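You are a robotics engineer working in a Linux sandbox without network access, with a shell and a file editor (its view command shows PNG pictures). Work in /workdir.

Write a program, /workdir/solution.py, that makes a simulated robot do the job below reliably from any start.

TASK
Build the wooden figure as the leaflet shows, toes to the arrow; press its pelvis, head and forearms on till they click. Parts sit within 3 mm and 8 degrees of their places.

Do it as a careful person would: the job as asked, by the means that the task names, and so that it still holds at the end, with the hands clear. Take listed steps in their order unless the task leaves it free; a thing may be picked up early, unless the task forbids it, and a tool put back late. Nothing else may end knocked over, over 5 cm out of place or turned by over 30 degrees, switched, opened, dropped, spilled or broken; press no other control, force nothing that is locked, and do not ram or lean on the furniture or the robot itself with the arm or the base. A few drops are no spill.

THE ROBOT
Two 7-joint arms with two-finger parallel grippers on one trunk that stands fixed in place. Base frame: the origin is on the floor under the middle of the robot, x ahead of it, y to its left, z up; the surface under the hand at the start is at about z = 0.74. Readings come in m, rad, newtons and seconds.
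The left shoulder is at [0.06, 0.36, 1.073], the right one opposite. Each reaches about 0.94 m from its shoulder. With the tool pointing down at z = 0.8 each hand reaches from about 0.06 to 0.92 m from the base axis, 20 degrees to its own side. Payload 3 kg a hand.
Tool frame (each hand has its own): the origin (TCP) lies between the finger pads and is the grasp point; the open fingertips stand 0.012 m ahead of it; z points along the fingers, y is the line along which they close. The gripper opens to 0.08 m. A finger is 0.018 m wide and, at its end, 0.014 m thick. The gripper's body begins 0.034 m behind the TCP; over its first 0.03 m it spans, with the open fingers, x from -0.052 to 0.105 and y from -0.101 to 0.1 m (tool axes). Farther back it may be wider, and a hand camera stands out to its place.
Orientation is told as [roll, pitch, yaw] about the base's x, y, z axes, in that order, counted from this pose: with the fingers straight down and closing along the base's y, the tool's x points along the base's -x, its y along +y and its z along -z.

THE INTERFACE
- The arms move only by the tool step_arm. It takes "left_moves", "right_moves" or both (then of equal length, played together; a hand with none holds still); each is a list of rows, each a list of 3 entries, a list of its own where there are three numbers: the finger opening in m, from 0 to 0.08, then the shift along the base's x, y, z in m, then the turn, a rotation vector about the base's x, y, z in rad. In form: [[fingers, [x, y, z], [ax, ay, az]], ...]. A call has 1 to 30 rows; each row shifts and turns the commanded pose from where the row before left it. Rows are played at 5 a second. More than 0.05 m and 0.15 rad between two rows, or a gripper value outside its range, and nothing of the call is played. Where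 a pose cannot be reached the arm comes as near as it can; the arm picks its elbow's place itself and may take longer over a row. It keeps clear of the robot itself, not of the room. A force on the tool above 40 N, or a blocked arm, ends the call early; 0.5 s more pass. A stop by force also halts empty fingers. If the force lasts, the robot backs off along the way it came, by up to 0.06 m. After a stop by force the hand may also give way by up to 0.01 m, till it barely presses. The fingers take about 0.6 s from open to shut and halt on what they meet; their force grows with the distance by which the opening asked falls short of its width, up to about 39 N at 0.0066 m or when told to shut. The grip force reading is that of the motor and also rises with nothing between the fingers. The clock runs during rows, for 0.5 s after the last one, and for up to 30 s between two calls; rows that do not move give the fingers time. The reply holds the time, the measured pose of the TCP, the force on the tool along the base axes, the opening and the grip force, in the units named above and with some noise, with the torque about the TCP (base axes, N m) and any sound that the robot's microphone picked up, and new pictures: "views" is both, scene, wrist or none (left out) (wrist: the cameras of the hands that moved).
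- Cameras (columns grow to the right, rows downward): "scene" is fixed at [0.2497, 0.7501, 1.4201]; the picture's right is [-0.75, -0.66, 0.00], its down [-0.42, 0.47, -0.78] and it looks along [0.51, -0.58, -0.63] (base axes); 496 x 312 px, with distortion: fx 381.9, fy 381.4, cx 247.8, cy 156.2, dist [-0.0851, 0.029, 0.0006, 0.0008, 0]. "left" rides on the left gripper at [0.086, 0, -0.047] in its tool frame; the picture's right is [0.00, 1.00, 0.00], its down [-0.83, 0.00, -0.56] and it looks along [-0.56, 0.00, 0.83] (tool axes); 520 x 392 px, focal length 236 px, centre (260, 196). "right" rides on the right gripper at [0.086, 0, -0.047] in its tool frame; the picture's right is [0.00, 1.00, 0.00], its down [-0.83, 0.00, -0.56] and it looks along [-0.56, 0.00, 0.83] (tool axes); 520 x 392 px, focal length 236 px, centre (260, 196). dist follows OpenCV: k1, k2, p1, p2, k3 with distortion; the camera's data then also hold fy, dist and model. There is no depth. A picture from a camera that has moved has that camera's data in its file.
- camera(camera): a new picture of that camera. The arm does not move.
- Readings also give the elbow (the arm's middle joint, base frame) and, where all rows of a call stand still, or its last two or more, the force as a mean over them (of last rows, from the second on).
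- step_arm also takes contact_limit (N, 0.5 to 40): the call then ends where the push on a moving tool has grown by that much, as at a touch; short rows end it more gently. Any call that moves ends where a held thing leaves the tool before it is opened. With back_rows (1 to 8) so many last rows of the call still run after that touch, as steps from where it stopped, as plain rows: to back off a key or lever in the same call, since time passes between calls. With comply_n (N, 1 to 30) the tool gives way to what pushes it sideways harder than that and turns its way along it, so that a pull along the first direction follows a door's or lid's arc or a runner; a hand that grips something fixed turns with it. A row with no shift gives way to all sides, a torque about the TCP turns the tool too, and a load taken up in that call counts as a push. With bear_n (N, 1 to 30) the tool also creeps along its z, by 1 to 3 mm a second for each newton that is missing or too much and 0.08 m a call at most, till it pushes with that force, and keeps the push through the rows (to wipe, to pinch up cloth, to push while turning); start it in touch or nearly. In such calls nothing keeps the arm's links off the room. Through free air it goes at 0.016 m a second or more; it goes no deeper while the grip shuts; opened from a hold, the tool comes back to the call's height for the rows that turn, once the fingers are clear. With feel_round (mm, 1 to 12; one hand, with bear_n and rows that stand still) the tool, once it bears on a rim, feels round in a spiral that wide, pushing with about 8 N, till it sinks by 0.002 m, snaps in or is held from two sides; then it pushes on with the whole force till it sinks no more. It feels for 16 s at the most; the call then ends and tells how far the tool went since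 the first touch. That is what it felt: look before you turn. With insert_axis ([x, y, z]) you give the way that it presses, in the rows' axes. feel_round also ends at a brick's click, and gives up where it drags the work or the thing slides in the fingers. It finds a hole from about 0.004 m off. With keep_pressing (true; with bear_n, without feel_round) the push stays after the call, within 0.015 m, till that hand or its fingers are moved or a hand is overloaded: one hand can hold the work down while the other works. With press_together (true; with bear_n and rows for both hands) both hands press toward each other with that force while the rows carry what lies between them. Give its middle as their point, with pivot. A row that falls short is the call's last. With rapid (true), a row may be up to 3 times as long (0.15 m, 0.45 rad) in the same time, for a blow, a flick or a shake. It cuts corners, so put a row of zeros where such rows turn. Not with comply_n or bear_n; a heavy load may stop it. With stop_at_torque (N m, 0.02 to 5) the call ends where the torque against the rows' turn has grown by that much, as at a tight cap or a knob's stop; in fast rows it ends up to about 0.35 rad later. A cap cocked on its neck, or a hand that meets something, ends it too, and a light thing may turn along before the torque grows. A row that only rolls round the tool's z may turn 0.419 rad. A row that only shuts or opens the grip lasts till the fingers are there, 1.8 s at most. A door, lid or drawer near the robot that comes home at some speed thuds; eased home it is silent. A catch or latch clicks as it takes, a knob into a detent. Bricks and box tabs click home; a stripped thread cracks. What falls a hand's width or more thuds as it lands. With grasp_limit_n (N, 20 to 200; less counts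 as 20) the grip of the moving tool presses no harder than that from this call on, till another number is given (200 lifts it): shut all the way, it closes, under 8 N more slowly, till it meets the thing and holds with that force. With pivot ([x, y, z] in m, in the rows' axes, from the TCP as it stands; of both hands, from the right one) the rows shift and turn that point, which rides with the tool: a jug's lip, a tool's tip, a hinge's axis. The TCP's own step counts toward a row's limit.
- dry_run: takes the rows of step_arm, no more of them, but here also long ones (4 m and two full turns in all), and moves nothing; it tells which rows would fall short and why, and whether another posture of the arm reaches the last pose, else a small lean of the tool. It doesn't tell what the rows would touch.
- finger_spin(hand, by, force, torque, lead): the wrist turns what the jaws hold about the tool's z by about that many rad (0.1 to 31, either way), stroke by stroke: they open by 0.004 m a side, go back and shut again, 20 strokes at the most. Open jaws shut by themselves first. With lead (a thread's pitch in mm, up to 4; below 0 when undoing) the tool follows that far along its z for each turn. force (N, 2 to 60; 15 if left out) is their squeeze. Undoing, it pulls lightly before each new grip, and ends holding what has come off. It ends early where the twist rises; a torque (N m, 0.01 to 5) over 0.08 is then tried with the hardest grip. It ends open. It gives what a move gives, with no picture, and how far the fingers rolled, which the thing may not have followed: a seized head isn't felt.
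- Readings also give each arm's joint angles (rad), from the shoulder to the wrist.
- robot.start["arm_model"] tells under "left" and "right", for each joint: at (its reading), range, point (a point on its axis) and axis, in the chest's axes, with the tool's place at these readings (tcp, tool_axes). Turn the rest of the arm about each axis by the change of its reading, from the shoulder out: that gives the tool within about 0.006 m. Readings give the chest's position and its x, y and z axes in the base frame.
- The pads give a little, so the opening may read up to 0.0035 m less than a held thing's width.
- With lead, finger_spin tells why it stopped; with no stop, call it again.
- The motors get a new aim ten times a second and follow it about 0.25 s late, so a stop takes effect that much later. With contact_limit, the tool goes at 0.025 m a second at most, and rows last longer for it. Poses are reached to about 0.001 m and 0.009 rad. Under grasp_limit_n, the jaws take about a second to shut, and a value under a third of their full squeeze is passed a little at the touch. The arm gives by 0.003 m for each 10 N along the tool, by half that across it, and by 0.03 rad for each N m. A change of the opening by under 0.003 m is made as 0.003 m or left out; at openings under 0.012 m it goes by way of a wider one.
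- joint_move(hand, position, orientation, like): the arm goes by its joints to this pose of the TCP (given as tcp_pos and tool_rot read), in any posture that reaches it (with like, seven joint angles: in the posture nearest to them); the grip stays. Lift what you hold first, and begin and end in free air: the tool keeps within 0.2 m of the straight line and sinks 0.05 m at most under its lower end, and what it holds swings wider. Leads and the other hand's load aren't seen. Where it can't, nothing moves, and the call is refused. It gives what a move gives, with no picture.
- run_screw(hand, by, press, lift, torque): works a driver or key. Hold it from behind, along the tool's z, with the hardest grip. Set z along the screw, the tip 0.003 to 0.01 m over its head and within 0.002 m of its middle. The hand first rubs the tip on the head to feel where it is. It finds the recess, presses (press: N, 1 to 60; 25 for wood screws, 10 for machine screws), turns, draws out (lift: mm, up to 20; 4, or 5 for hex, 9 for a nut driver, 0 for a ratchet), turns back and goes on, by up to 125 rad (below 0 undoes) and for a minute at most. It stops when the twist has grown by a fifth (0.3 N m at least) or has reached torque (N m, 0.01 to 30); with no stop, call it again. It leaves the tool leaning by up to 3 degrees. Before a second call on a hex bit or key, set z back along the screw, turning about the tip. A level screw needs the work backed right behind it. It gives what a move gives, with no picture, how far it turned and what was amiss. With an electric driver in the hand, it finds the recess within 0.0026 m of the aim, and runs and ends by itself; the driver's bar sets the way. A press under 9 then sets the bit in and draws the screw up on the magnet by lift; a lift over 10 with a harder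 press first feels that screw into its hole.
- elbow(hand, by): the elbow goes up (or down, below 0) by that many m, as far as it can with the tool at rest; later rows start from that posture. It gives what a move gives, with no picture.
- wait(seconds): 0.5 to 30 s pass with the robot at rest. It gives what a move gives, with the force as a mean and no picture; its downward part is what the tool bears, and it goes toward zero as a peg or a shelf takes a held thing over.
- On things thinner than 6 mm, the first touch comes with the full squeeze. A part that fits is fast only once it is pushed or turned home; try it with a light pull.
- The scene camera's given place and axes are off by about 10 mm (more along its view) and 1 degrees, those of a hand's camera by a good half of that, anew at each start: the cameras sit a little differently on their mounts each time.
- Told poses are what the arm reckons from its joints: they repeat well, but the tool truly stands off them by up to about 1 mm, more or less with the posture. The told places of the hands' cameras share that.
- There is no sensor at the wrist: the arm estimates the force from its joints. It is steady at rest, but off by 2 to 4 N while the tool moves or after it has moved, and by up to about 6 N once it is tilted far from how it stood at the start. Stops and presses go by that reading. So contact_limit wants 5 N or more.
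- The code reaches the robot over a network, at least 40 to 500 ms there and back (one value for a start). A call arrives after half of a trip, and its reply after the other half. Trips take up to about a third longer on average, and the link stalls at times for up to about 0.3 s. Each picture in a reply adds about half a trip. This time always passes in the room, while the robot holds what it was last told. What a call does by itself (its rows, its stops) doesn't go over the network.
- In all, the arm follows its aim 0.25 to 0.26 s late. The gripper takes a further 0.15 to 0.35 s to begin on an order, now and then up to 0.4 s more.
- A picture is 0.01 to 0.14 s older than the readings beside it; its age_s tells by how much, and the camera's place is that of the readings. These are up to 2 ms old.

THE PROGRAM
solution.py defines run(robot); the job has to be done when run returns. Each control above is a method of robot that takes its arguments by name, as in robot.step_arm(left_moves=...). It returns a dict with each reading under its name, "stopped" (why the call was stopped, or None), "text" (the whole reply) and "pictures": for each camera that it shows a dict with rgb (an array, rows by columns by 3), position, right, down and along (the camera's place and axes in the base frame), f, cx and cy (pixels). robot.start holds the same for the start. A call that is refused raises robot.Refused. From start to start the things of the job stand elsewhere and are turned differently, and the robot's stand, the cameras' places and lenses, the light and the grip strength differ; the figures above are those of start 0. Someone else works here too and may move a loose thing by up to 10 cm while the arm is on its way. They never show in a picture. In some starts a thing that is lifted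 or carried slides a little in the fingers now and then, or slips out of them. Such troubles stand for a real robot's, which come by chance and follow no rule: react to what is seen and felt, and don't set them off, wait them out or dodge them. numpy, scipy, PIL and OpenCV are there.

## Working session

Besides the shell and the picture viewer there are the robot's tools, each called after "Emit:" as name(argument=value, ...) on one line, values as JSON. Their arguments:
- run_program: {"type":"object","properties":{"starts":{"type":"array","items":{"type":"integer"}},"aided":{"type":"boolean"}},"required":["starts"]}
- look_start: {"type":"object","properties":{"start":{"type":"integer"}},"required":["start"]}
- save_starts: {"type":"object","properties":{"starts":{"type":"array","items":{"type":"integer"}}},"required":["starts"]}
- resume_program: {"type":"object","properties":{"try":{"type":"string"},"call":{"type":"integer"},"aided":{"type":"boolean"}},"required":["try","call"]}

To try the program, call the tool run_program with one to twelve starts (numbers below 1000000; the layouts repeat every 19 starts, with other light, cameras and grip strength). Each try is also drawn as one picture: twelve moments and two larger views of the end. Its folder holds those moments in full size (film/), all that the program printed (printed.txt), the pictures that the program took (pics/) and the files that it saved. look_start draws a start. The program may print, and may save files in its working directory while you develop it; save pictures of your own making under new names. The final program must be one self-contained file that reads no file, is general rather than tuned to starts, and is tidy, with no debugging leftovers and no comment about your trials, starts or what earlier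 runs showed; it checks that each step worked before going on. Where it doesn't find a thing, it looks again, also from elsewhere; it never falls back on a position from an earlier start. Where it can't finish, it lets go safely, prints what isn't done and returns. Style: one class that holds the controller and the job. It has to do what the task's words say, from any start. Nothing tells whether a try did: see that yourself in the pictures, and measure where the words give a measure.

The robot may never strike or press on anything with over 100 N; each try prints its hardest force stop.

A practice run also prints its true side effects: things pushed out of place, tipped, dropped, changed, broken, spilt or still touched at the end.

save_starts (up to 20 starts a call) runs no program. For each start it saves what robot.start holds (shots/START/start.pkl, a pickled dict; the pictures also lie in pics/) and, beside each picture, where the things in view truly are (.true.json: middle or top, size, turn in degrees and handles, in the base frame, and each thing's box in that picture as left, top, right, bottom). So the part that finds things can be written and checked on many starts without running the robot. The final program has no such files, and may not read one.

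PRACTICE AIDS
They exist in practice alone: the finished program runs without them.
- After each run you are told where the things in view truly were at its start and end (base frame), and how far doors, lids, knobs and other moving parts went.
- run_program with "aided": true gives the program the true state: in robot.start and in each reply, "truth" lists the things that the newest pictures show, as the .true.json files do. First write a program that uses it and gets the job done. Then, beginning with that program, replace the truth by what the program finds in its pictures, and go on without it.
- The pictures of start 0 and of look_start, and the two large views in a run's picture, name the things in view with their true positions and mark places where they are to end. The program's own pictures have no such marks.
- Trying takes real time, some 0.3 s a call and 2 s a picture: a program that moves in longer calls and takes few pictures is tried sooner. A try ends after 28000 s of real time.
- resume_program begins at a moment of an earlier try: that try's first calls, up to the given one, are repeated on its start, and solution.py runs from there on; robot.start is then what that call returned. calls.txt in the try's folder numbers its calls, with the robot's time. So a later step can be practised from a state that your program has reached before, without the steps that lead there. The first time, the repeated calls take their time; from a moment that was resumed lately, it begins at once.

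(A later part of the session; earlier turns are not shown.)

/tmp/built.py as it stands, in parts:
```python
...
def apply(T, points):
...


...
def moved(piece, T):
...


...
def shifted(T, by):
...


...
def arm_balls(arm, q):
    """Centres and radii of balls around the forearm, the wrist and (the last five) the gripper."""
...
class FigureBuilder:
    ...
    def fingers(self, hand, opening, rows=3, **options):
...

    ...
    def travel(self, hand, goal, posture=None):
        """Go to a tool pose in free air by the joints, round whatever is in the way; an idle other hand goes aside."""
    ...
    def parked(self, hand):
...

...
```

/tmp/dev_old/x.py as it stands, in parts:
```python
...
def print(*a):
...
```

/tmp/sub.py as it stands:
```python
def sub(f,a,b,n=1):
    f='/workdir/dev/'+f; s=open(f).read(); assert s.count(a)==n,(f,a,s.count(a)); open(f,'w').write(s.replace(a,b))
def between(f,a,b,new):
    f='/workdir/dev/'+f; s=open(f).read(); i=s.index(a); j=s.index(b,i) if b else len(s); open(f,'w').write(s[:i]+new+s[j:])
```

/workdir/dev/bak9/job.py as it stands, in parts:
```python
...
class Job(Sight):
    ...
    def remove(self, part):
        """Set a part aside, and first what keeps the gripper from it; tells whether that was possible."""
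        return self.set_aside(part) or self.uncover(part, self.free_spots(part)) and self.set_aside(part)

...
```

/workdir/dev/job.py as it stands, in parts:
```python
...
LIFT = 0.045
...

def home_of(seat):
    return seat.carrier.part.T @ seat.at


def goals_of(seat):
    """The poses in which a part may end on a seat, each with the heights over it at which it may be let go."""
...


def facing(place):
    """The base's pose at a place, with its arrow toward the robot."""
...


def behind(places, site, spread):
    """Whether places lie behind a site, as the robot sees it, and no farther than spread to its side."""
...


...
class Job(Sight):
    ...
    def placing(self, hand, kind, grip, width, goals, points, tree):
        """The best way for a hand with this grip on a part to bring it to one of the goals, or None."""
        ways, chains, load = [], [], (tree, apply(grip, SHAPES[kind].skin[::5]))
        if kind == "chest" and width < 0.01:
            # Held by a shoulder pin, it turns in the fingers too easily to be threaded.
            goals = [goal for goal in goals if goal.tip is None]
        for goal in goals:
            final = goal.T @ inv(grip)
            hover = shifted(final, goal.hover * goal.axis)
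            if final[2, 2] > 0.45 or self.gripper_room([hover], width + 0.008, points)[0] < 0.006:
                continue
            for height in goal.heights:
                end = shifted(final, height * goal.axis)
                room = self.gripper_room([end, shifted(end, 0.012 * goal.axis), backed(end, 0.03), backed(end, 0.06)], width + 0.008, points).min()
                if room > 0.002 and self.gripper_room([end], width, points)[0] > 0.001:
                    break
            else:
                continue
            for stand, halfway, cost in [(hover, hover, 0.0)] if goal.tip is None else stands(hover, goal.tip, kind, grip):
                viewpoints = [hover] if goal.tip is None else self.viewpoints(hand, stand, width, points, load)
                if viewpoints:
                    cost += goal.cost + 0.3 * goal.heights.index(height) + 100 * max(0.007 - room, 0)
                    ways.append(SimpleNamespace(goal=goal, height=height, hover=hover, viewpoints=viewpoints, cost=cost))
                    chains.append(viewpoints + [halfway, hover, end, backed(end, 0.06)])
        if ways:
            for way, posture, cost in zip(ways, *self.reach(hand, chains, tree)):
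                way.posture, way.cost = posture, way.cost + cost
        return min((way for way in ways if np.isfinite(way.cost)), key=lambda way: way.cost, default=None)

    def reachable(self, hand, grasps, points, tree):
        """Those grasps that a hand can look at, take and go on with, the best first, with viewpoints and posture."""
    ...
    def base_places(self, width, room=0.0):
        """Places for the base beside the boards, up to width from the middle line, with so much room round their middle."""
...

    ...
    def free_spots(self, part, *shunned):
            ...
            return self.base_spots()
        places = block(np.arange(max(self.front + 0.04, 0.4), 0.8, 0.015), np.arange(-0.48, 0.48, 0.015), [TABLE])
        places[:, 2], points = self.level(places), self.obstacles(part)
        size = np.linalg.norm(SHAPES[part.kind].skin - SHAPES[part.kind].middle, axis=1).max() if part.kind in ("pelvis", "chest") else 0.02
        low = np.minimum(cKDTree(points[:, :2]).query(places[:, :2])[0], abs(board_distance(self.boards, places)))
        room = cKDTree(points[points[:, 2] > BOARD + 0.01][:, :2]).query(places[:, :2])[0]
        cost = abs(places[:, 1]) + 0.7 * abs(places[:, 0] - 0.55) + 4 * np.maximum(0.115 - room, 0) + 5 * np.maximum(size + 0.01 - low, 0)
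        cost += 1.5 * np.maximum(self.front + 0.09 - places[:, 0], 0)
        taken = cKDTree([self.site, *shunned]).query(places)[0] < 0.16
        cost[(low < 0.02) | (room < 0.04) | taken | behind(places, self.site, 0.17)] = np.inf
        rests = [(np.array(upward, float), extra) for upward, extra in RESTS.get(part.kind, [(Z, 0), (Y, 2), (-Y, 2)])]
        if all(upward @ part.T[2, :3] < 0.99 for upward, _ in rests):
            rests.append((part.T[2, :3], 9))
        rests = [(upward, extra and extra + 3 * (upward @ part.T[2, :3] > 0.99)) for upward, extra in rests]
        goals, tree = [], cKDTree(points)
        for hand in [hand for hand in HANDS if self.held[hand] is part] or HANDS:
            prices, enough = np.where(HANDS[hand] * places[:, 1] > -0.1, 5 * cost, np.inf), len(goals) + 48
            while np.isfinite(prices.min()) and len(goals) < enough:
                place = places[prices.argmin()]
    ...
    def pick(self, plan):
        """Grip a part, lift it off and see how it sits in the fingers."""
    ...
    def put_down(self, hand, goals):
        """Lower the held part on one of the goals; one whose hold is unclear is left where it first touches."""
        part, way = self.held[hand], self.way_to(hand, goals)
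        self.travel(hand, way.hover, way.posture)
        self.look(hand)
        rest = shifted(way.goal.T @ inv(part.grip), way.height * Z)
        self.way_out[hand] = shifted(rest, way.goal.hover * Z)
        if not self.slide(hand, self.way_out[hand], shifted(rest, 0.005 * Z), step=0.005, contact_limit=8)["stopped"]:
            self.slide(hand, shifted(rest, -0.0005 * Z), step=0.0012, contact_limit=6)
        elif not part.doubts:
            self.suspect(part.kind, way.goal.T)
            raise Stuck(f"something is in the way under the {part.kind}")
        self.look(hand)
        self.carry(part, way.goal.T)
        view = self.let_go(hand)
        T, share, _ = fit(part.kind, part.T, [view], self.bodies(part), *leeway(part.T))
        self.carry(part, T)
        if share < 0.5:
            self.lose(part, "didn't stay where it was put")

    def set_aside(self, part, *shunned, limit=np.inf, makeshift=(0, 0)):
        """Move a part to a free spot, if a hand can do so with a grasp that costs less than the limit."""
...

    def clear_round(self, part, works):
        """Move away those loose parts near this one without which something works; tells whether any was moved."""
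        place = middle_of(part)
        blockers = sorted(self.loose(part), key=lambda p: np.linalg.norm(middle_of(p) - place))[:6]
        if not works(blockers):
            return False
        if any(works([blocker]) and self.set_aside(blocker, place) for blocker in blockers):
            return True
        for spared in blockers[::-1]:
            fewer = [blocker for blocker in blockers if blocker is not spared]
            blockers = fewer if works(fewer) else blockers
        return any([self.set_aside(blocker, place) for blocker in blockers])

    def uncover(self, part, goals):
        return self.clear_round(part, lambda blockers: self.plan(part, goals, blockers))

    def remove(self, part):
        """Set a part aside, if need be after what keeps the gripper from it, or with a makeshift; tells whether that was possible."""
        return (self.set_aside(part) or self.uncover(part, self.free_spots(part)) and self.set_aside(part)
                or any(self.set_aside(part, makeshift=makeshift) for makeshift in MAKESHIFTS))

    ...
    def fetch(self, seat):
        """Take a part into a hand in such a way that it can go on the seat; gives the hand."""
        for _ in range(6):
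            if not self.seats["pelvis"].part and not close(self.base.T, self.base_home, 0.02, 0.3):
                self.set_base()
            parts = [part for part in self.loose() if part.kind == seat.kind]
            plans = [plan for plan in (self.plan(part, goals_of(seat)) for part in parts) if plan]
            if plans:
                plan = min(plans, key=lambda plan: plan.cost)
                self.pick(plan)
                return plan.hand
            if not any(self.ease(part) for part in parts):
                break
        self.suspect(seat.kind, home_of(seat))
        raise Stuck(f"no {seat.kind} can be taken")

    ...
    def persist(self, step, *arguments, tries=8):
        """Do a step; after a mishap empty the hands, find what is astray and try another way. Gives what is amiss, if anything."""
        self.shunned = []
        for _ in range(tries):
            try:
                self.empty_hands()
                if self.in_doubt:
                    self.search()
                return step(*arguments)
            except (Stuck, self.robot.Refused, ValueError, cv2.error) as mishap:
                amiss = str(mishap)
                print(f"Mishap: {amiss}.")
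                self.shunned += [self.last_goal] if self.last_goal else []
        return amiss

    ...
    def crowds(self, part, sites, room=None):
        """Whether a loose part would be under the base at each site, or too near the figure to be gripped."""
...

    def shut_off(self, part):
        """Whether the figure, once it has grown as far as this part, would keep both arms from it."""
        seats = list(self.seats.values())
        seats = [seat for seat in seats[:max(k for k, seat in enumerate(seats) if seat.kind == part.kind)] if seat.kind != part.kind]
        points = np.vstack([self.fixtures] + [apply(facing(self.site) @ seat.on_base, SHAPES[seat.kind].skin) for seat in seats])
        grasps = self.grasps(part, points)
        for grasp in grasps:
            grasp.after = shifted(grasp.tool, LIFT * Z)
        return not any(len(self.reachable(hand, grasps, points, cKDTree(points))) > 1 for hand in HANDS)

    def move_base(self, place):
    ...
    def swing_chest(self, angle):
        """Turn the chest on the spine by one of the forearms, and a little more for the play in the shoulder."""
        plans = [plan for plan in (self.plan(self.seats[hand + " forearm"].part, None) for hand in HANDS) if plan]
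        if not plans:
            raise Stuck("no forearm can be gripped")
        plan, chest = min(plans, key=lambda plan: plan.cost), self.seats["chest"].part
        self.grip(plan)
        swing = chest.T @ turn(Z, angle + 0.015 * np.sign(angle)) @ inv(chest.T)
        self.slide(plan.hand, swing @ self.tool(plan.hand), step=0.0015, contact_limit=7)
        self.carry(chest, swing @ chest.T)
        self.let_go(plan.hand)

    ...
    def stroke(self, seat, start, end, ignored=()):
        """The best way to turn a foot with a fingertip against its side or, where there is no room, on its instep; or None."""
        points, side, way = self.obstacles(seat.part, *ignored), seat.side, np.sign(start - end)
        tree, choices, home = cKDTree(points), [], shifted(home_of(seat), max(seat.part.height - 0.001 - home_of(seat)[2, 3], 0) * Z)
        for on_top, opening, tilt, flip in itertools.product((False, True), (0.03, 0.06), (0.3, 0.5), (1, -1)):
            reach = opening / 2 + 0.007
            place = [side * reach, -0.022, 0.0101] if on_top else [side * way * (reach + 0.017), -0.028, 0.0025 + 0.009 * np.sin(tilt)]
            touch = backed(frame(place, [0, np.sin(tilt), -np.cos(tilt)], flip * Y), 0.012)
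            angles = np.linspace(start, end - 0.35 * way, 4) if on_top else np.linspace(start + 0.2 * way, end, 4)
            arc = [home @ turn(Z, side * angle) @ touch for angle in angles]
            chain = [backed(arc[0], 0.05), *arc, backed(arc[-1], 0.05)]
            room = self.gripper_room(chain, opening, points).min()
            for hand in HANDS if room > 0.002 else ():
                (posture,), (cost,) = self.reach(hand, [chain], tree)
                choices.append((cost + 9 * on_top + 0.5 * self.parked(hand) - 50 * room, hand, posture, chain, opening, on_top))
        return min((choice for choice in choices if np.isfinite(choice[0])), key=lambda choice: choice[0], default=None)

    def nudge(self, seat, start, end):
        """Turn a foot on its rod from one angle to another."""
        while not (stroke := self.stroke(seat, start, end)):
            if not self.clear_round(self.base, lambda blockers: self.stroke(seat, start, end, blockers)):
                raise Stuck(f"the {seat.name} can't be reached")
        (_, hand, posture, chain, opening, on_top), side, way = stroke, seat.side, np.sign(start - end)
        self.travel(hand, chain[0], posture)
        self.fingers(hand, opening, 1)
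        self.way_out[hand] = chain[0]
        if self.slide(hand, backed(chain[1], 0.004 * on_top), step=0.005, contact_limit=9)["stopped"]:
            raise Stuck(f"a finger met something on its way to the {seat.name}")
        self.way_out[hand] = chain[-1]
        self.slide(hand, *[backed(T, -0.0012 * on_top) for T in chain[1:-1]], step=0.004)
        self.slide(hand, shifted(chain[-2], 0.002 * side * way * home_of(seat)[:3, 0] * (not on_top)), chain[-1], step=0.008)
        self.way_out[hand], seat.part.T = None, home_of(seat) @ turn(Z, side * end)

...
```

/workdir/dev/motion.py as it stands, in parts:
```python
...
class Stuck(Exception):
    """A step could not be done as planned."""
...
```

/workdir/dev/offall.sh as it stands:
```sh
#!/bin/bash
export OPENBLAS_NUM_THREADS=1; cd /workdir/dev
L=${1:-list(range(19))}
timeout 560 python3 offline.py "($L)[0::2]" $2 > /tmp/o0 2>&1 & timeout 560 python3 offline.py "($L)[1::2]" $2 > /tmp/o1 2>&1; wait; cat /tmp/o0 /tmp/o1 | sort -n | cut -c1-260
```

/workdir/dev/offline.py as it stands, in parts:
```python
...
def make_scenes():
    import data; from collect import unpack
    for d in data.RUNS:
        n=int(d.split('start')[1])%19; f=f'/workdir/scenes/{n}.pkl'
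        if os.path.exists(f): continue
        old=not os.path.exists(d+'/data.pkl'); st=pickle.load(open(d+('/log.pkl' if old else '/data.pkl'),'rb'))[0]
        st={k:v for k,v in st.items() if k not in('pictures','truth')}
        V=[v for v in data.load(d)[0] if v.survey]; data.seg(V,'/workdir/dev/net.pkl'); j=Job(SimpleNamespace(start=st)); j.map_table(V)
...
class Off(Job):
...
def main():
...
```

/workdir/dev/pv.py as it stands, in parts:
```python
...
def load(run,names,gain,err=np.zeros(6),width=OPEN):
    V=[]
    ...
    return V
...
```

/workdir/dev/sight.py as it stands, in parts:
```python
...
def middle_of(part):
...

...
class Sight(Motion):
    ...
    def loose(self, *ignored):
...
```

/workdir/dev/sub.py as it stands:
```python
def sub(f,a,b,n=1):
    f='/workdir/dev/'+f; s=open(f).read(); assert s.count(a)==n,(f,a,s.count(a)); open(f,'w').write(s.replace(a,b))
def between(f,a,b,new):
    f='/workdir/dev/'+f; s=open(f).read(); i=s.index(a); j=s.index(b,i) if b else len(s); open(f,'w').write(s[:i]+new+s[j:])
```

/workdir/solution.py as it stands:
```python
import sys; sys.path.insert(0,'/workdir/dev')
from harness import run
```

```bash
cd /workdir/dev; export OPENBLAS_NUM_THREADS=1; cp -r /workdir/dev/job.py /tmp/job_before.py; python3 - <<'EOF'
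from sub import *
sub('job.py','''        taken = cKDTree([self.site, *shunned]).query(places)[0] < 0.16
        cost[(low < 0.02) | (room < 0.04) | taken | behind(places, self.site, 0.17)] = np.inf
''','''        cost += 10 * np.maximum(0.16 - cKDTree([self.site, *shunned]).query(places)[0], 0)
        taken = np.linalg.norm(places - self.site, axis=1) < 0.16
        cost[(low < 0.02) | (room < 0.04) | taken | behind(places, self.site, 0.17)] = np.inf
''')
between('job.py','''    def clear_round(self, part, works):''','''    def uncover(self, part, goals):''','''    def clear_round(self, part, works):
        """Move out of the arm's way those loose parts without which something works on this one; tells whether any was moved."""
        place = middle_of(part)
        blockers = sorted(self.loose(part), key=lambda p: np.linalg.norm(middle_of(p) - place))[:6]

        def shift(blocker, way):
            arm = arm_balls(self.arms[way.hand], way.posture[None])[0][0] - 0.1 * Z
            return way and self.set_aside(blocker, place, middle_of(blocker), *arm)

        if not works(blockers):
            return False
        if any((way := works([blocker])) and shift(blocker, way) for blocker in blockers):
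            return True
        for spared in blockers[::-1]:
            fewer = [blocker for blocker in blockers if blocker is not spared]
            blockers = fewer if works(fewer) else blockers
        way = works(blockers)
        return any([shift(blocker, way) for blocker in blockers])

'''.replace('return way and self.set_aside','return self.set_aside'))
sub('job.py','''                choices.append((cost + 9 * on_top + 0.5 * self.parked(hand) - 50 * room, hand, posture, chain, opening, on_top))
        return min((choice for choice in choices if np.isfinite(choice[0])), key=lambda choice: choice[0], default=None)
''','''                choices.append(SimpleNamespace(hand=hand, posture=posture, chain=chain, opening=opening, on_top=on_top,
                                               cost=cost + 9 * on_top + 0.5 * self.parked(hand) - 50 * room))
        return cheapest(choices)
''')
sub('job.py','''        return min((way for way in ways if np.isfinite(way.cost)), key=lambda way: way.cost, default=None)
''','''        return cheapest(ways)
''')
sub('job.py','''def home_of(seat):''','''def cheapest(ways):
    """The way that costs least, or None where there is no possible one."""
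    return min((way for way in ways if way and np.isfinite(way.cost)), key=lambda way: way.cost, default=None)


def home_of(seat):''')
sub('job.py','''        (_, hand, posture, chain, opening, on_top), side, way = stroke, seat.side, np.sign(start - end)
        self.travel(hand, chain[0], posture)
        self.fingers(hand, opening, 1)
''','''        hand, chain, on_top, side, way = stroke.hand, stroke.chain, stroke.on_top, seat.side, np.sign(start - end)
        self.travel(hand, chain[0], stroke.posture)
        self.fingers(hand, stroke.opening, 1)
''')
sub('job.py','''            plans = [plan for plan in (self.plan(part, goals_of(seat)) for part in parts) if plan]
            if plans:
                plan = min(plans, key=lambda plan: plan.cost)
                self.pick(plan)
''','''            plan = cheapest(self.plan(part, goals_of(seat)) for part in parts)
            if plan:
                self.pick(plan)
''')
sub('job.py','''        plans = [plan for plan in (self.plan(self.seats[hand + " forearm"].part, None) for hand in HANDS) if plan]
        if not plans:
            raise Stuck("no forearm can be gripped")
        plan, chest = min(plans, key=lambda plan: plan.cost), self.seats["chest"].part
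''','''        plan, chest = cheapest(self.plan(self.seats[hand + " forearm"].part, None) for hand in HANDS), self.seats["chest"].part
        if not plan:
            raise Stuck("no forearm can be gripped")
''')
sub('job.py','''        elif not part.doubts:
            self.suspect''','''        elif not part.doubts and not len(self.unseen):
            self.suspect''')
EOF
cat > so.py <<'EOF'
from offline import *
for n in eval(sys.argv[1]):
    o=Off(pickle.load(open(f'/workdir/scenes/{n}.pkl','rb')),False)
    places=o.base_places(0.15)
    cost = 2 * abs(places[:, 0] - 0.6) + 3 * abs(places[:, 1]) + 0.08 * sum(o.crowds(part, places) for part in o.loose())
    o.site=places[cost.argmin()]; out=[]
    kinds=[s.kind for s in o.seats.values()]
    for part in o.loose():
        if not behind(middle_of(part),o.site,0.4) or o.crowds(part,o.site): continue
        seats = list(o.seats.values())
        seats = [seat for seat in seats[:max(k for k, seat in enumerate(seats) if seat.kind == part.kind)] if seat.kind != part.kind]
        points = np.vstack([o.fixtures] + [apply(facing(o.site) @ seat.on_base, SHAPES[seat.kind].skin) for seat in seats])
        later=np.vstack([points]+[apply(p.T,SHAPES[p.kind].skin) for p in o.loose(part) if kinds.index(p.kind)>kinds.index(part.kind)])
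        r=[]
        for pts in (points,later):
            grasps = o.grasps(part, pts)
            for grasp in grasps: grasp.after = shifted(grasp.tool, LIFT * Z)
            c=[sorted(w.cost for w in o.reachable(h,grasps,pts,cKDTree(pts)))+[99,99] for h in HANDS]
            r.append(min(x[1] for x in c))
        if max(r)>2.5: out.append(f'{part.kind}({middle_of(part)[0]:.2f},{middle_of(part)[1]:.2f}) {r[0]:.1f}/{r[1]:.1f}')
    print(n,'; '.join(out),flush=True)
EOF
(timeout 550 python3 so.py 'range(0,19,2)' > /tmp/a0 & timeout 550 python3 so.py 'range(1,19,2)' > /tmp/a1; wait); sort -n /tmp/a0 /tmp/a1
```

```text
0 
1 pelvis(0.84,-0.05) 99.0/99.0; thigh(0.87,0.12) 5.8/5.8
2 
3 
4 
5 chest(0.91,-0.13) 99.0/99.0
6 head(0.85,-0.03) 99.0/99.0
7 head(0.68,-0.17) 3.6/99.0; foot(0.61,0.10) 0.7/99.0
8 
9 
10 foot(0.77,0.14) 0.7/3.1
11 chest(0.93,-0.12) 4.2/4.2
12 chest(0.86,-0.04) 4.4/4.4; foot(0.64,0.23) 1.1/3.2
13 
14 
15 
16 
17 
18 head(0.71,-0.06) 4.1/99.0
```

```bash
cd /workdir/runs; awk '/== step 0 /{p=1} /== step 2 /{p=0} p' 047_start120/out.txt | cut -c1-170 | head -30; cd ../dev; export OPENBLAS_NUM_THREADS=1; python3 - <<'EOF'
from offline import *
sc=pickle.load(open('/workdir/runs/047_start120/scene.pkl','rb'))
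for sc in (sc,pickle.load(open('/workdir/scenes/6.pkl','rb'))):
    o=Off(sc,False)
    places=o.base_places(0.15)
    cost = 2 * abs(places[:, 0] - 0.6) + 3 * abs(places[:, 1]) + 0.08 * sum(o.crowds(part, places) for part in o.loose())
    o.site=places[cost.argmin()]
    part=[p for p in o.parts if p.kind=='head'][0]
    print(o.site,middle_of(part),part.T[:3,2],o.shut_off(part))
    seats = list(o.seats.values())
    seats = [seat for seat in seats[:max(k for k, seat in enumerate(seats) if seat.kind == part.kind)] if seat.kind != part.kind]
    pts = np.vstack([o.fixtures] + [apply(facing(o.site) @ seat.on_base, SHAPES[seat.kind].skin) for seat in seats])
    grasps = o.grasps(part, pts)
    for grasp in grasps: grasp.after = shifted(grasp.tool, LIFT * Z)
    print([[round(w.cost,1) for w in o.reachable(h,grasps,pts,cKDTree(pts))] for h in HANDS])
EOF
```

```text
== step 0 find the parts c0 t0.0 real0
v16 stock missing [] lying ['pelvis', 'head']
scene [0.49, 1.21, -0.53] 2 [  4.9  -2.1  -5.1   9.5   1.2 -11.4] [  3.1   3.5 -12.2   2.8   0.8   0.3]
== step 1 stand the base in reach c34 t62.0 real155
c34 grip upper arm right at[599.1 -34.2 739.5] tilt0 w17+16 cost1.5
   v17 see upper arm d[ 0.  -0.2  1.5] sh1.00/136 err[1.1 0.6 1.7] tilt0/0 yaw-84/83
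   v18 grip upper arm d[-0.   0.6  0.1] a[ 0.2 -0.1 -0. ] sh1.00/52 err[0.6 0.  0.8] tilt0/0 yaw-83/82
   c47 step_arm lim=6 row 6 :  changed by as much as was asked; the commanded pose now lies  [] r F[-1.5  1.1  0.3] p[ 534.2 -301.   771.2]
   put upper arm at[ 533.9 -300.1  740.9] z1.00 sh0.98/66
c50 grip base left at[718.9  48.8 738.4] tilt0 w32+16 cost0.1
   v23 carrier base d[ 0.2 -0.3 -0.3] a[-0. -0.  0.] sh1.00/783 err[-0.7  1.3 -1.9] tilt0/0 yaw-166/-166
   v24 grip base d[-0.2 -0.7  0.6] a[0.  0.1 0. ] sh1.00/441 err[-0.5  0.8 -3. ] tilt0/0 yaw-166/-166
   v25 grip base d[-0.2  0.8 -0.1] a[0.1 0.1 0.2] sh0.98/443 err[-0.1  0.8 -1.9] tilt0/0 yaw-90/-91
   put base at[602.2  -0.6 738.5] z1.00 sh1.00/383
[0.6  0.   0.74] [ 0.85 -0.03  0.75] [-0.62  0.78  0.04] False
[[], [np.float64(4.8), np.float64(5.1)]]
[0.6  0.   0.74] [ 0.85 -0.03  0.75] [-0.59  0.81 -0.05] True
[[], [np.float64(5.2)]]
```

```bash
cd /workdir/dev; export OPENBLAS_NUM_THREADS=1; python3 - <<'EOF'
from sub import *
sub('job.py','''        return not any(len(self.reachable(hand, grasps, points, cKDTree(points))) > 1 for hand in HANDS)
''','''        return not any(sum(way.cost < 3.5 for way in self.reachable(hand, grasps, points, cKDTree(points))) > 1 for hand in HANDS)
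''')
sub('job.py','''would keep both arms from it."""''','''would keep both arms from a good grip on it."""''')
EOF
cp ../runs/047_start120/scene.pkl ../scenes/120.pkl; ./offall.sh '[120,7,18,1]'
```

```text
1 ok 471 207s site[0.66 0.  ] NO pelvis; NO thigh; B; + pelvis; B; + thigh
7 ok 483 243s site[ 0.62 -0.02] NO pelvis; NO head; B; + pelvis; + head; B; + shin
18 ok 485 202s site[0.59 0.  ] + waist; + upper arm; + head; B; + upper arm
120 ok 465 214s site[0.6 0. ] + upper arm; NO head; B; + head; B
```

```bash
cd /workdir/dev; ./offall.sh '[11,12,10,6]'; cat rnd.py
```

```text
6 ok 465 220s site[0.6 0. ] + upper arm; NO head; B; + head; B
10 ok 411 179s site[0.6 0. ] + foot; B
11 ok 457 187s site[0.6 0. ] NO chest; + chest; B; + upper arm
12 ok 493 197s site[0.6 0. ] + neck; + thigh; + chest; B; NO foot; + thigh; + foot
"""rnd.py SEED0 SEED1 [-v]: offline: the next part lies at a random place; can it be mounted?"""
from offline import *
job.fit=lambda k,T,*a,**kw:(T,1,100); job.print=lambda t:0
SITES={}
def case(seed,verbose=False):
    r=np.random.default_rng(seed); n=seed%19; o=Off(pickle.load(open(f'/workdir/scenes/{n}.pkl','rb')),verbose)
    places=o.base_places(0.15); o.site=places[(2*abs(places[:,0]-0.6)+3*abs(places[:,1])).argmin()]; o.base.T=o.base_home=facing(o.site)
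    seats=list(o.seats.values())[1:]; k=r.integers(len(seats))
    if os.environ.get('FLIP'): k=k%2
    for s in seats[:k]: o.assume(s,next(p for p in o.parts if p.kind==s.kind and not p.mounted)); s.part.sure=True
    for p in o.loose():
        if o.crowds(p,o.site) or p.kind==seats[k].kind: p.T=None
    seat=seats[k]; part=next(p for p in o.parts if p.kind==seat.kind and not p.mounted); tree=cKDTree(o.obstacles())
    o.parts=[p for p in o.parts if p.T is not None or p is part]
    while True:
        near=r.random()<0.5; c=o.site+np.append(r.uniform(-.16,.16,2),0) if near else np.array([r.uniform(o.front,.95),r.uniform(o.end,.55),TABLE]); c[2]=o.level(c)
        ups=([Z,X,-X]*(not os.environ.get("FLIP"))+[unit(0.32*Y-Z)]) if part.kind=='foot' else [u for u,_ in RESTS.get(part.kind,[(Z,0),(Y,0),(Y,0),(-Y,0)])][:4]; T=resting(part.kind,np.array(ups[r.integers(len(ups))],float),r.uniform(0,6.28),c); skin=apply(T,SHAPES[part.kind].skin)
        lv=o.level(skin)
        if tree.query(skin[skin[:,2]>c[2]+0.005])[0].min()>0.003 and np.ptp(lv)==0 and skin[:,0].min()>o.front and o.wall_distance(skin).min()>0.02 and min(np.linalg.norm(c-a['points'][1]) for a in o.arms.values())<0.93 and not ((o.fixtures[:,2]>0.76)&(np.linalg.norm(o.fixtures[:,:2]-c[:2],axis=1)<0.012)).any(): break
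    part.T=T; return o,seat,part,c
if __name__=='__main__':
  for seed in (range(int(sys.argv[1]),int(sys.argv[2])) if sys.argv[1].isdigit() else eval(sys.argv[1])):
    o,seat,part,c=case(seed,'-v' in sys.argv); T=part.T; t=time.time(); Stuck.__init__=lambda self,*a:(Exception.__init__(self,*a),o.say('!!',*a))[0]
    res=Job.persist(o,o.mount,seat,tries=int(os.environ.get('TRIES',1)))
    print(seed,'FAIL' if res else 'ok',seat.kind,'at',c[:2],'rel',(c-o.site)[:2],f'lev{1000*(c[2]-TABLE):.0f} up{T[2,2]:.1f} fix{1000*cKDTree(o.fixtures).query(c)[0]:.0f} wall{1000*o.wall_distance(c):.0f} {time.time()-t:.0f}s','; '.join(o.out)[:100],flush=True)
```

```bash
cd /workdir/dev; export OPENBLAS_NUM_THREADS=1; cat > /tmp/t120.py <<'EOF'
import sys; sys.path.insert(0,'/workdir/dev')
import offline
offline.Off.shut_off=lambda s,p:False
sys.argv=['x','[120]']; offline.main()
EOF
(timeout 560 python3 /tmp/t120.py > /tmp/a0 2>&1; timeout 300 python3 rnd.py 2100 2130 >> /tmp/a0 2>&1) & timeout 560 python3 rnd.py 2000 2060 > /tmp/a1 2>&1; wait; cat /tmp/a0 /tmp/a1 | awk '!/ ok .*s $/' | cut -c1-190; cat /tmp/a0 /tmp/a1 | wc -l
```

```text
120 ok 467 151s site[0.6 0. ] + upper arm; B; NO head; + forearm; + head
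2104 ok neck at [0.75 0.12] rel [0.15 0.15] lev0 up0.0 fix26 wall358 9s NO neck; NO neck; NO neck; NO neck; NO neck; + neck
2110 ok head at [ 0.69 -0.1 ] rel [ 0.09 -0.1 ] lev0 up0.0 fix66 wall489 6s + head
2116 ok foot at [0.59 0.11] rel [-0.02  0.11] lev0 up-1.0 fix163 wall625 67s + foot; + foot; + foot; + foot
2118 ok shin at [ 0.87 -0.41] rel [ 0.27 -0.41] lev0 up0.0 fix152 wall141 6s + shin
2124 ok knee at [0.72 0.02] rel [0.11 0.02] lev0 up0.0 fix110 wall500 31s NO knee; + thigh; + knee
2128 ok neck at [ 0.71 -0.02] rel [ 0.11 -0.02] lev0 up0.0 fix104 wall501 20s NO neck; NO neck; NO neck; NO neck; + neck
2001 ok foot at [0.6  0.15] rel [-0.01  0.15] lev0 up0.0 fix166 wall624 33s + foot; + foot
2004 ok head at [0.73 0.05] rel [0.13 0.05] lev0 up0.0 fix130 wall491 5s + head
2005 ok knee at [0.7  0.13] rel [0.1  0.13] lev0 up0.0 fix148 wall510 5s + knee
2008 FAIL neck at [ 0.86 -0.66] rel [ 0.25 -0.66] lev0 up0.0 fix332 wall38 5s NO neck; NO neck; NO neck; NO neck; NO neck; NO neck; NO neck; NO neck; !! no neck can be taken
2011 ok head at [ 0.68 -0.08] rel [ 0.06 -0.08] lev0 up0.0 fix189 wall560 23s NO head; + upper arm; + head
2015 ok upper arm at [0.65 0.12] rel [0.05 0.12] lev0 up0.0 fix100 wall567 15s + upper arm
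2017 ok thigh at [ 0.83 -0.03] rel [ 0.23 -0.03] lev0 up0.0 fix97 wall191 10s + thigh
2020 ok foot at [0.89 0.25] rel [0.28 0.25] lev0 up0.0 fix49 wall332 21s NO foot; + thigh; + foot
2029 ok knee at [0.58 0.08] rel [-0.03  0.08] lev0 up0.0 fix133 wall641 5s + knee
2030 ok foot at [ 0.88 -0.19] rel [ 0.26 -0.19] lev0 up0.0 fix62 wall382 4s + foot
2034 ok thigh at [0.69 0.04] rel [0.09 0.04] lev0 up0.0 fix137 wall524 8s + thigh
2036 ok shin at [0.39 0.17] rel [-0.2   0.17] lev0 up0.0 fix161 wall626 34s NO shin; + knee; + shin
2039 ok upper arm at [0.88 0.35] rel [0.27 0.35] lev0 up0.0 fix48 wall345 10s + upper arm
2041 ok pelvis at [ 0.63 -0.46] rel [ 0.03 -0.46] lev0 up-0.1 fix65 wall179 23s NO pelvis; + forearm
2044 ok thigh at [ 0.77 -0.5 ] rel [ 0.17 -0.5 ] lev0 up0.0 fix193 wall92 17s NO thigh; + pelvis
2045 ok foot at [0.64 0.03] rel [0.03 0.03] lev22 up-1.0 fix203 wall580 147s NO foot; B; + foot; NO chest; B; + chest; B; + foot
2046 ok knee at [0.61 0.12] rel [0.   0.12] lev8 up0.0 fix22 wall463 9s + knee
2050 ok thigh at [ 0.47 -0.59] rel [-0.13 -0.59] lev0 up0.0 fix219 wall59 12s NO thigh; NO thigh; NO thigh; + thigh
82
```

```bash
cd /workdir/dev; cat build.py; python3 build.py /tmp/built.py; wc /tmp/built.py; sed -n 1,250p /tmp/built.py | cut -c1-160
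```

```text
"""merges the dev modules into one self-contained file: build.py [OUT]"""
import re,sys
D='/workdir/dev/'
HEAD='''"""Builds the wooden figure of the leaflet.

The hand cameras are calibrated on the table's grain. A small pixel classifier tells wood, holes, steel and the base
from the rest, and the parts' shapes are fitted to its outlines: on the table, in the fingers and on the figure. The
base is stood between the arms with its arrow toward the robot. Then each part is fetched, threaded on its pin, pressed
home if it clicks, and looked at once more. Lengths are in m unless a comment says mm.
"""
import base64
import functools
import io
import itertools
import lzma
from types import SimpleNamespace

import cv2
import numpy as np
from scipy import ndimage
from scipy.optimize import least_squares, linear_sum_assignment
from scipy.sparse.csgraph import dijkstra
from scipy.spatial import ConvexHull, cKDTree
from scipy.spatial.transform import Rotation
'''
TITLES={'kin':'poses and arm kinematics','shapes':'shapes','motion':'tool poses','net':'the pixel classifier','vision':'cameras and outlines','find':'finding things','sight':'','job':'the plan of the figure'}
top,methods=[],[]
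for m,title in TITLES.items():
    s=re.sub(r'^(from \S+ import .*|import .*|# ----)\n','',open(D+m+'.py').read(),flags=re.M)
    s=re.sub(r'class Stuck\(Exception\):\n.*\n\n\n','',s).replace('Stuck','RuntimeError')
    parts=re.split(r'^class \w+(?:\(\w+\))?:\n',s,flags=re.M)
    body=parts[0].strip('\n')
    top.append((f'# ---- {title} ----\n\n'+'\n'*body.startswith(('def ','@')) if title else '')+body)
    methods+=[p.strip('\n') for p in parts[1:]]
init=re.match(r'    def __init__\(self, robot\):\n        super\(\).__init__\(robot\)\n(.*?\n)\n',methods[2],flags=re.S)
methods[2]=methods[2][init.end():]
methods[0]=methods[0].replace('\n\n    # ---- moving ----','\n'+init.group(1)+'\n    # ---- moving ----',1)
cls='class FigureBuilder:\n    """The controller and the job. A step that can\'t go on as planned raises RuntimeError and is tried anew."""\n\n'+'\n\n'.join(methods)
w=open(D+'weights.py').read()
out=HEAD+'\n'+'\n\n\n'.join(top+[cls,'def run(robot):\n    FigureBuilder(robot).build()','# The pixel classifier: its channels at full, half and smaller scales, and its packed weights.\n'+w])
out=re.sub(r'\n{4,}','\n\n\n',out)
open(sys.argv[1] if len(sys.argv)>1 else '/workdir/solution.py','w').write(out); compile(out,'s','exec'); print(out.count('\n'),len(out),max(map(len,out.split('\n'))))
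2360 150503 147
  2360  15027 150503 /tmp/built.py
"""Builds the wooden figure of the leaflet.

The hand cameras are calibrated on the table's grain. A small pixel classifier tells wood, holes, steel and the base
from the rest, and the parts' shapes are fitted to its outlines: on the table, in the fingers and on the figure. The
base is stood between the arms with its arrow toward the robot. Then each part is fetched, threaded on its pin, pressed
home if it clicks, and looked at once more. Lengths are in m unless a comment says mm.
"""
import base64
import functools
import io
import itertools
import lzma
from types import SimpleNamespace

import cv2
import numpy as np
from scipy import ndimage
from scipy.optimize import least_squares, linear_sum_assignment
from scipy.sparse.csgraph import dijkstra
from scipy.spatial import ConvexHull, cKDTree
from scipy.spatial.transform import Rotation

# ---- poses and arm kinematics ----

X, Y, Z = np.eye(3)
TOOL_DOWN = np.diag([-1.0, 1.0, -1.0])
REST = np.array([0.0, 0.0, 0.0, 2.1, 0.0, 1.2, -0.8])


def unit(v):
    return np.asarray(v, float) / (np.linalg.norm(v, axis=-1, keepdims=True) + 1e-12)


def pose(position=(0, 0, 0), rotation=np.eye(3)):
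    T = np.eye(4)
    T[:3, :3], T[:3, 3] = rotation, position
    return T


def turn(axis, angle):
    return pose(rotation=Rotation.from_rotvec(np.multiply(axis, angle)).as_matrix())


def frame(position, z, x):
    """The pose at position with the given z axis and its x axis as near to x as it can be."""
    z = unit(z)
    y = unit(np.cross(z, x))
    return pose(position, np.column_stack([np.cross(y, z), y, z]))


def inv(T):
    return np.linalg.inv(T)


def apply(T, points):
    return np.asarray(points, float) @ T[:3, :3].T + T[:3, 3]


def arm_from(start, hand):
    model = start["arm_model"][hand]
    chest = pose(start["chest position"], Rotation.from_matrix(np.transpose(start["chest axes"])).as_matrix())
    axes = unit(np.array(model["axis"]) @ chest[:3, :3].T)
    cross = np.array([np.cross(np.eye(3), a) for a in axes])
    tool = chest @ pose(model["tcp"], Rotation.from_matrix(np.transpose(model["tool_axes"])).as_matrix())
    return dict(at=np.array(model["at"]), range=np.array(model["range"]), axes=axes, cross=cross,
                points=apply(chest, model["point"]), tool=tool)


def forward(arm, q):
    """Joint places, joint axes and tool poses for rows of joint angles."""
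    angle = (q - arm["at"])[..., None, None]
    step = np.zeros(q.shape + (4, 4))
    step[..., :3, :3] = np.eye(3) + np.sin(angle) * arm["cross"] + (1 - np.cos(angle)) * (arm["cross"] @ arm["cross"])
    step[..., :3, 3] = arm["points"] - (step[..., :3, :3] @ arm["points"][..., None])[..., 0]
    step[..., 3, 3] = 1
    for j in range(1, 7):
        step[:, j] = step[:, j - 1] @ step[:, j]
    points = (step[..., :3, :3] @ arm["points"][..., None])[..., 0] + step[..., :3, 3]
    return points, (step[..., :3, :3] @ arm["axes"][..., None])[..., 0], step[:, 6] @ arm["tool"]


def settle(arm, goals, q, steps, margin=0.15, pull=0.15):
    """Damped least squares from q to the goal poses; gives the joint angles and which goals were met."""
    low, high = arm["range"][:, 0] + margin, arm["range"][:, 1] - margin
    low[3] = 0.53
    stiffness = np.array([0.3, 0.3, 1.0, 0.0, 0.3, 0.1, 0.1])
    for k in range(steps + 1):
        points, axes, tool = forward(arm, q)
        twist = Rotation.from_matrix(goals[:, :3, :3] @ tool[:, :3, :3].transpose(0, 2, 1)).as_rotvec()
        error = np.concatenate([goals[:, :3, 3] - tool[:, :3, 3], 0.25 * twist], 1)
        if k == steps:
            return q, np.linalg.norm(error, axis=1) < 0.0015
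        J = np.concatenate([np.cross(axes, tool[:, None, :3, 3] - points), 0.25 * axes], 2).transpose(0, 2, 1)
        J = J * np.where((q <= low) | (q >= high), 0.2, 1.0)[:, None]
        wish = (stiffness * (REST - q) + 3 * (np.maximum(low + 0.3 - q, 0) - np.maximum(q - high + 0.3, 0)))
        wish = wish * (pull if k < steps - 4 else 0.0)
        need = error - (J @ wish[..., None])[..., 0]
        dq = wish + (J.transpose(0, 2, 1) @ np.linalg.solve(J @ J.transpose(0, 2, 1) + 1e-4 * np.eye(6), need[..., None]))[..., 0]
        q = np.clip(q + dq / np.maximum(1, abs(dq).max(1, keepdims=True) / 0.5), low, high)


def postures(arm, goals):
    """For each goal, several joint solutions (rows) and their costs, infinite where there is none."""
    seeds = [(q5, q6, q7) for q5, q6 in ((0, 0.9), (1.9, 1.0), (-1.9, 1.0), (0, 2.5)) for q7 in (-2.3, 0.7)]
    q = np.tile(REST, (len(goals), len(seeds), 1))
    q[..., 4:] = seeds
    out = goals[:, :3, 3] - 0.2 * goals[:, :3, 2] - arm["points"][0]
    q[..., 0] = arm["axes"][0, 2] * np.arctan2(out[:, 1], out[:, 0])[:, None]
    q, met = settle(arm, np.repeat(goals, len(seeds), 0), q.reshape(-1, 7), 26)
    slack = np.minimum(q - arm["range"][:, 0], arm["range"][:, 1] - q).min(1)
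    cost = 0.6 * q[:, 2] ** 2 + 0.1 * q[:, 4] ** 2 + 4 * np.maximum(0.45 - slack, 0) + np.maximum(1.2 - q[:, 3], 0)
    return q.reshape(len(goals), -1, 7), np.where(met, cost, np.inf).reshape(len(goals), -1)


# ---- shapes ----

TABLE = 0.74
BOARD = TABLE + 0.008
NOTHING, WOOD, HOLE, STEEL, DISC, PRINT = range(6)
GLARE = 0.6  # Brightly lit wood may pass for the white print: this much of what seems print counts as wood.
ARM_SLOPE = np.radians(40)


def lathe(profile, depth=1.0, power=2.0, corners=20):
    """Corners of a body along z from (height, half width) pairs; depth and power make it oval or boxy."""
    a = np.arange(corners) * 2 * np.pi / corners
    ring = np.column_stack([np.cos(a), np.sin(a)])
    ring = np.sign(ring) * abs(ring) ** (2 / power) * [1, depth]
    return np.vstack([np.column_stack([ring * r, np.full(corners, z)]) for z, r in profile])


def ball(centre, radius, low=-1.0, high=1.0):
    a = np.linspace(np.arcsin(low), np.arcsin(high), 8)
    return lathe(zip(radius * np.sin(a), radius * np.cos(a) + 0.01)) * 1.01 + centre


def block(xs, ys, zs):
    return np.array([(x, y, z) for x in xs for y in ys for z in zs], float)


def mouth(z, radius, x=0.0):
    return HOLE, lathe([(z - 0.1, radius), (z + 0.1, radius)], corners=16) + [x, 0, 0]


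def pin(low, high, radius):
    return lathe([(low, radius), (high - radius, radius), (high - 0.3 * radius, 0.75 * radius), (high, 0.3 * radius)], corners=10)


def shoulder(side):
    """The frame of a shoulder pin on the chest, in mm."""
    return frame([29 * side, 0, 41.3], [np.cos(ARM_SLOPE) * side, 0, np.sin(ARM_SLOPE)], [side, 0, -1])


def convex(material, corners):
    """A convex piece from points in mm."""
    hull = ConvexHull(corners / 1000)
    corners = hull.points[hull.vertices]
    centre = (corners.min(0) + corners.max(0)) / 2
    cones = hull.points[hull.simplices] - centre
    inside = centre + np.average(cones.sum(1) / 4, 0, abs(np.linalg.det(cones)))
    return SimpleNamespace(material=material, corners=corners, faces=np.unique(hull.equations.round(6), axis=0),
                           inside=inside, volume=hull.volume,
                           centre=centre, radius=np.linalg.norm(corners - centre, axis=1).max())


def moved(piece, T):
    normals = piece.faces[:, :3] @ T[:3, :3].T
    return SimpleNamespace(material=piece.material, corners=apply(T, piece.corners), centre=apply(T, piece.centre),
                           faces=np.column_stack([normals, piece.faces[:, 3] - normals @ T[:3, 3]]), radius=piece.radius)


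def skin_of(piece, step):
    """Points spread over a piece's surface."""
    grid = block(*[np.linspace(a, b, int((b - a) / step) + 2) for a, b in zip(piece.corners.min(0), piece.corners.max(0))])
    depth = grid @ piece.faces[:, :3].T + piece.faces[:, 3]
    return (grid - depth.max(1, keepdims=True) * piece.faces[depth.argmax(1), :3])[abs(depth.max(1)) < step / 2]


def shape(*pieces):
    pieces = [convex(*piece) for piece in pieces]
    skin = [skin_of(piece, 0.008 if piece.material == DISC else 0.004) for piece in pieces if piece.material not in (HOLE, PRINT)]
    wood = [piece for piece in pieces if piece.material in (WOOD, DISC)]
    middle = np.average([piece.inside for piece in wood], 0, [piece.volume for piece in wood])
    return SimpleNamespace(pieces=pieces, skin=np.vstack(skin), middle=middle, volume=sum(piece.volume for piece in wood))


def tube(profile, hole):
    return shape((WOOD, lathe(profile)), mouth(0, hole), mouth(profile[-1][0], hole))


FOOTPRINT = np.vstack([lathe([(22, 7), (22.3, 7)]) + [x, y, 0] for x in (-5, 5) for y in (7, -32)])
SHAPES = {
    "base": shape((DISC, lathe([(0, 68), (20, 68), (22, 66)], corners=40)),
                  (PRINT, FOOTPRINT + [14, 0, 0]), (PRINT, FOOTPRINT - [14, 0, 0]),
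                  (PRINT, np.vstack([block([-7.5, 7.5], [-43], [22, 22.3]), block([0], [-56], [22, 22.3])])),
                  (STEEL, pin(22, 184, 2) + [14, 0, 0]), (STEEL, pin(22, 184, 2) - [14, 0, 0])),
    "foot": shape((WOOD, block([-9, 9], [-7.3, 10], [0, 14.8])),
                  (WOOD, np.vstack([block([-9, 9], [-7.3], [0, 14.8]), block([-9.8, 9.8], [-26.3], [0, 8.7]),
                                    block([-6, 6], [-34.8], [0, 6])])), mouth(0, 3.3), mouth(15, 3.3)),
    "shin": tube([(0, 6.3), (3, 7.3), (40, 10.3), (50, 9.8), (55, 9.1), (58, 7.5)], 3.3),
    "knee": shape((WOOD, ball([0, 0, 7], 8.8, -0.79, 0.79)), mouth(0, 3.3), mouth(14, 3.3)),
    "thigh": tube([(0, 7.4), (3, 8.6), (27, 11.25), (40, 12.2), (48, 12.1), (54, 10.8), (58, 7.2)], 3.3),
    "pelvis": shape((WOOD, lathe([(0, 23.5), (4, 26.5), (10, 27.1), (17, 26.5), (26, 24.1), (32, 20.1)], 0.564, 3.0, 32)),
                    (STEEL, block([-3, 3], [-3, 3], [32, 127])), mouth(0, 3.3, 14), mouth(0, 3.3, -14)),
    "waist": tube([(0, 9.1), (2.6, 11.3), (5.5, 12.55), (8.3, 13.05), (11.1, 12.55), (14, 11.3), (16.6, 9.1)], 4.9),
    "chest": shape((WOOD, lathe([(0, 17.9), (10, 21.7), (20, 23.8), (32, 25.8), (42, 25.8), (47, 24.9), (50.6, 23)], 0.62, 2.6, 28)),
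                   *[(WOOD, ball(shoulder(side)[:3, 3], 9.5)) for side in (1, -1)],
                   *[(STEEL, apply(shoulder(side), pin(9, 27.5, 2.3))) for side in (1, -1)],
                   *[(HOLE, block([-3.8, 3.8], [-3.8, 3.8], [z - 0.1, z + 0.1])) for z in (0, 50.6)]),
    "neck": tube([(0, 7.3), (1.5, 8.5), (10.5, 8.5), (12, 7.3)], 4.9),
    "head": shape((WOOD, lathe([(0, 8), (5, 11), (12, 13.1), (19.5, 14.45), (26, 14.55), (32, 13.4), (37.5, 10.1), (40.5, 5.3),
                                (41.7, 1.5)])), mouth(0, 4.9)),
    "upper arm": shape((WOOD, lathe([(0, 7), (3, 8.4), (10, 9.1), (25, 8.6), (42, 7.1)])), (WOOD, ball([0, 0, 45.8], 7.2, -0.8, 0.7)),
                       (STEEL, pin(50.8, 61.5, 2.4)), mouth(0, 3.3)),
    "forearm": shape((WOOD, lathe([(0, 6.4), (3, 7.4), (10, 7.8), (38, 5.4)])), (WOOD, ball([0, 0, 40.3], 5.1)),
                     (WOOD, ball([0, 0, 0], 1) * [8.6, 4.3, 15.2] + [0, 0, 55.6]), mouth(0, 3)),
}
ROD_ROOM = [convex(WOOD, lathe([(22, 8), (120, 8)]))]
STOCK = ["base", "pelvis", "waist", "chest", "neck", "head"] + 2 * ["foot", "shin", "knee", "thigh", "upper arm", "forearm"]


def pierce(piece, T, origin, rays):
    """How far along each ray the piece at pose T is met; infinite where it is missed."""
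    origin, rays = apply(inv(T), origin), rays @ T[:3, :3]
    depth = np.full(len(rays), np.inf)
    near = np.linalg.norm(np.cross(piece.centre - origin, unit(rays)), axis=1) < piece.radius
    if near.any():
        slope = rays[near] @ piece.faces[:, :3].T + 1e-12
        reach = -(piece.faces[:, :3] @ origin + piece.faces[:, 3]) / slope
        enter, leave = np.where(slope < 0, reach, 0).max(1), np.where(slope > 0, reach, np.inf).min(1)
        depth[near] = np.where(enter < leave, enter, np.inf)
    return depth


def gripper_boxes(opening):
    """Boxes (low and high corner, tool frame) around the gripper; the first four are the fingers."""
    w = opening * 500
    fingers = [[(-9, w, -10), (9, w + 15, 12)], [(-11, w + 2, -34), (11, w + 27, -10)]]
    fingers += [[(a[0], -b[1], a[2]), (b[0], -a[1], b[2])] for a, b in fingers]
    body = [[(-21, -102, -100), (21, 102, -34)], [(-53, -17, -100), (0, 17, -44)], [(0, -9, -105), (90, 9, -55)],
            [(64, -16, -70), (107, 16, -33)], [(-48, -48, -200), (48, 48, -95)], [(-25, -102, -145), (25, 102, -95)]]
    return np.array(fingers + body) / 1000


def box_distance(boxes, points):
    """Distance of each point from the nearest of the boxes."""
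    points = points.astype(np.float32)[..., None, :]
    gap = np.maximum(np.maximum(boxes[:, 0].astype(np.float32) - points, points - boxes[:, 1].astype(np.float32)), 0)
    return np.sqrt(np.einsum("...i,...i", gap, gap).min(-1))
```

```bash
cd /workdir/runs; for r in 046_start117 047_start122; do grep -n -i -B4 -A3 "40 N\|above\|too \|exceed" $r/out.txt | cut -c1-200 | head -14; echo; done; grep -c . 047_start122/calls.txt
```

```text
17-   put base at[595.5  -0.1 740.4] z1.00 sh0.98/387
18-== step 2 put the left foot on c103 t270.6 real428
19-c103 grip foot left at[543.5 515.3 740. ] tilt0 w18+16 cost0.7
20-   v47 see foot d[ 0.2 -2.1  0.7] sh0.98/183 err[ 0.2 -0.7  1.3] tilt0/0 yaw137/137
21:   c110 step_arm lim=None row 1 :  passed its limit at 40 N (the readings are from after the sto [] l F[0.9 0.6 0.6] p[544.4 513.  754.7]
22-!! STUCK the fingers didn't close on the foot @ grip
23-   c112 step_arm lim=20 None [] l F[ 0.7 -0.9 -1. ] p[544.2 513.5 814.3]
24-c112 grip foot left at[543.8 513.3 740.8] tilt0 w18+16 cost1.1
--
151-   v145 c356 over seat [ 1.5 -0.  20.1] pin16 F[-1.2 -1.2 -1. ]
152-   c357 step_arm lim=9 row 10 :  changed by as much as was asked; the commanded pose now lies [] r F[-0.3 -1.4 -0.6] p[593.5  -0.6 940.7]
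153-   v145 c357 over seat [ 1.9 -0.1 16.9] pin16 F[-0.3 -1.4 -0.6]
154-   v146 c358 over seat [ 1.9 -0.1 17.2] pin16 F[-0.5 -1.5 -1.3]
155:!! STUCK the pelvis has slid too far in the fingers @ check_grip

126-== step 15 press the clicking parts home c304 t734.8 real851
127-== step 16 put the waist on c304 t734.8 real851
128-c304 grip waist right at[706.9 -94.5 740.9] tilt0 w26+16 cost1.2
129-   v119 see waist d[-0.4 -0.1  1.5] sh1.00/148 err[-0.5  0.4  2.7] tilt0/0 yaw-54/-87
130:   c312 step_arm lim=None row 1 :  passed its limit at 40 N (the readings are from after the sto [] r F[-0.5 -0.4 -0.8] p[705.8 -94.6 753.7]
131-!! STUCK the fingers didn't close on the waist @ grip
132-   c314 step_arm lim=20 None [] r F[-0.3  0.7  0.7] p[706.6 -94.8 813.7]
133-c314 grip waist right at[706.6 -94.6 742.4] tilt0 w26+16 cost1.1

497
```

```bash
cd /workdir/dev; python3 - <<'EOF'
from sub import *
sub('job.py','''            except (Stuck, self.robot.Refused, ValueError, cv2.error) as mishap:''','''            except Exception as mishap:''')
EOF
python3 build.py /tmp/built.py; cp /tmp/built.py /workdir/dev/built_047.py; cat ../solution.py
```

```text
2360 150455 147
import sys; sys.path.insert(0,'/workdir/dev')
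from harness import run
```

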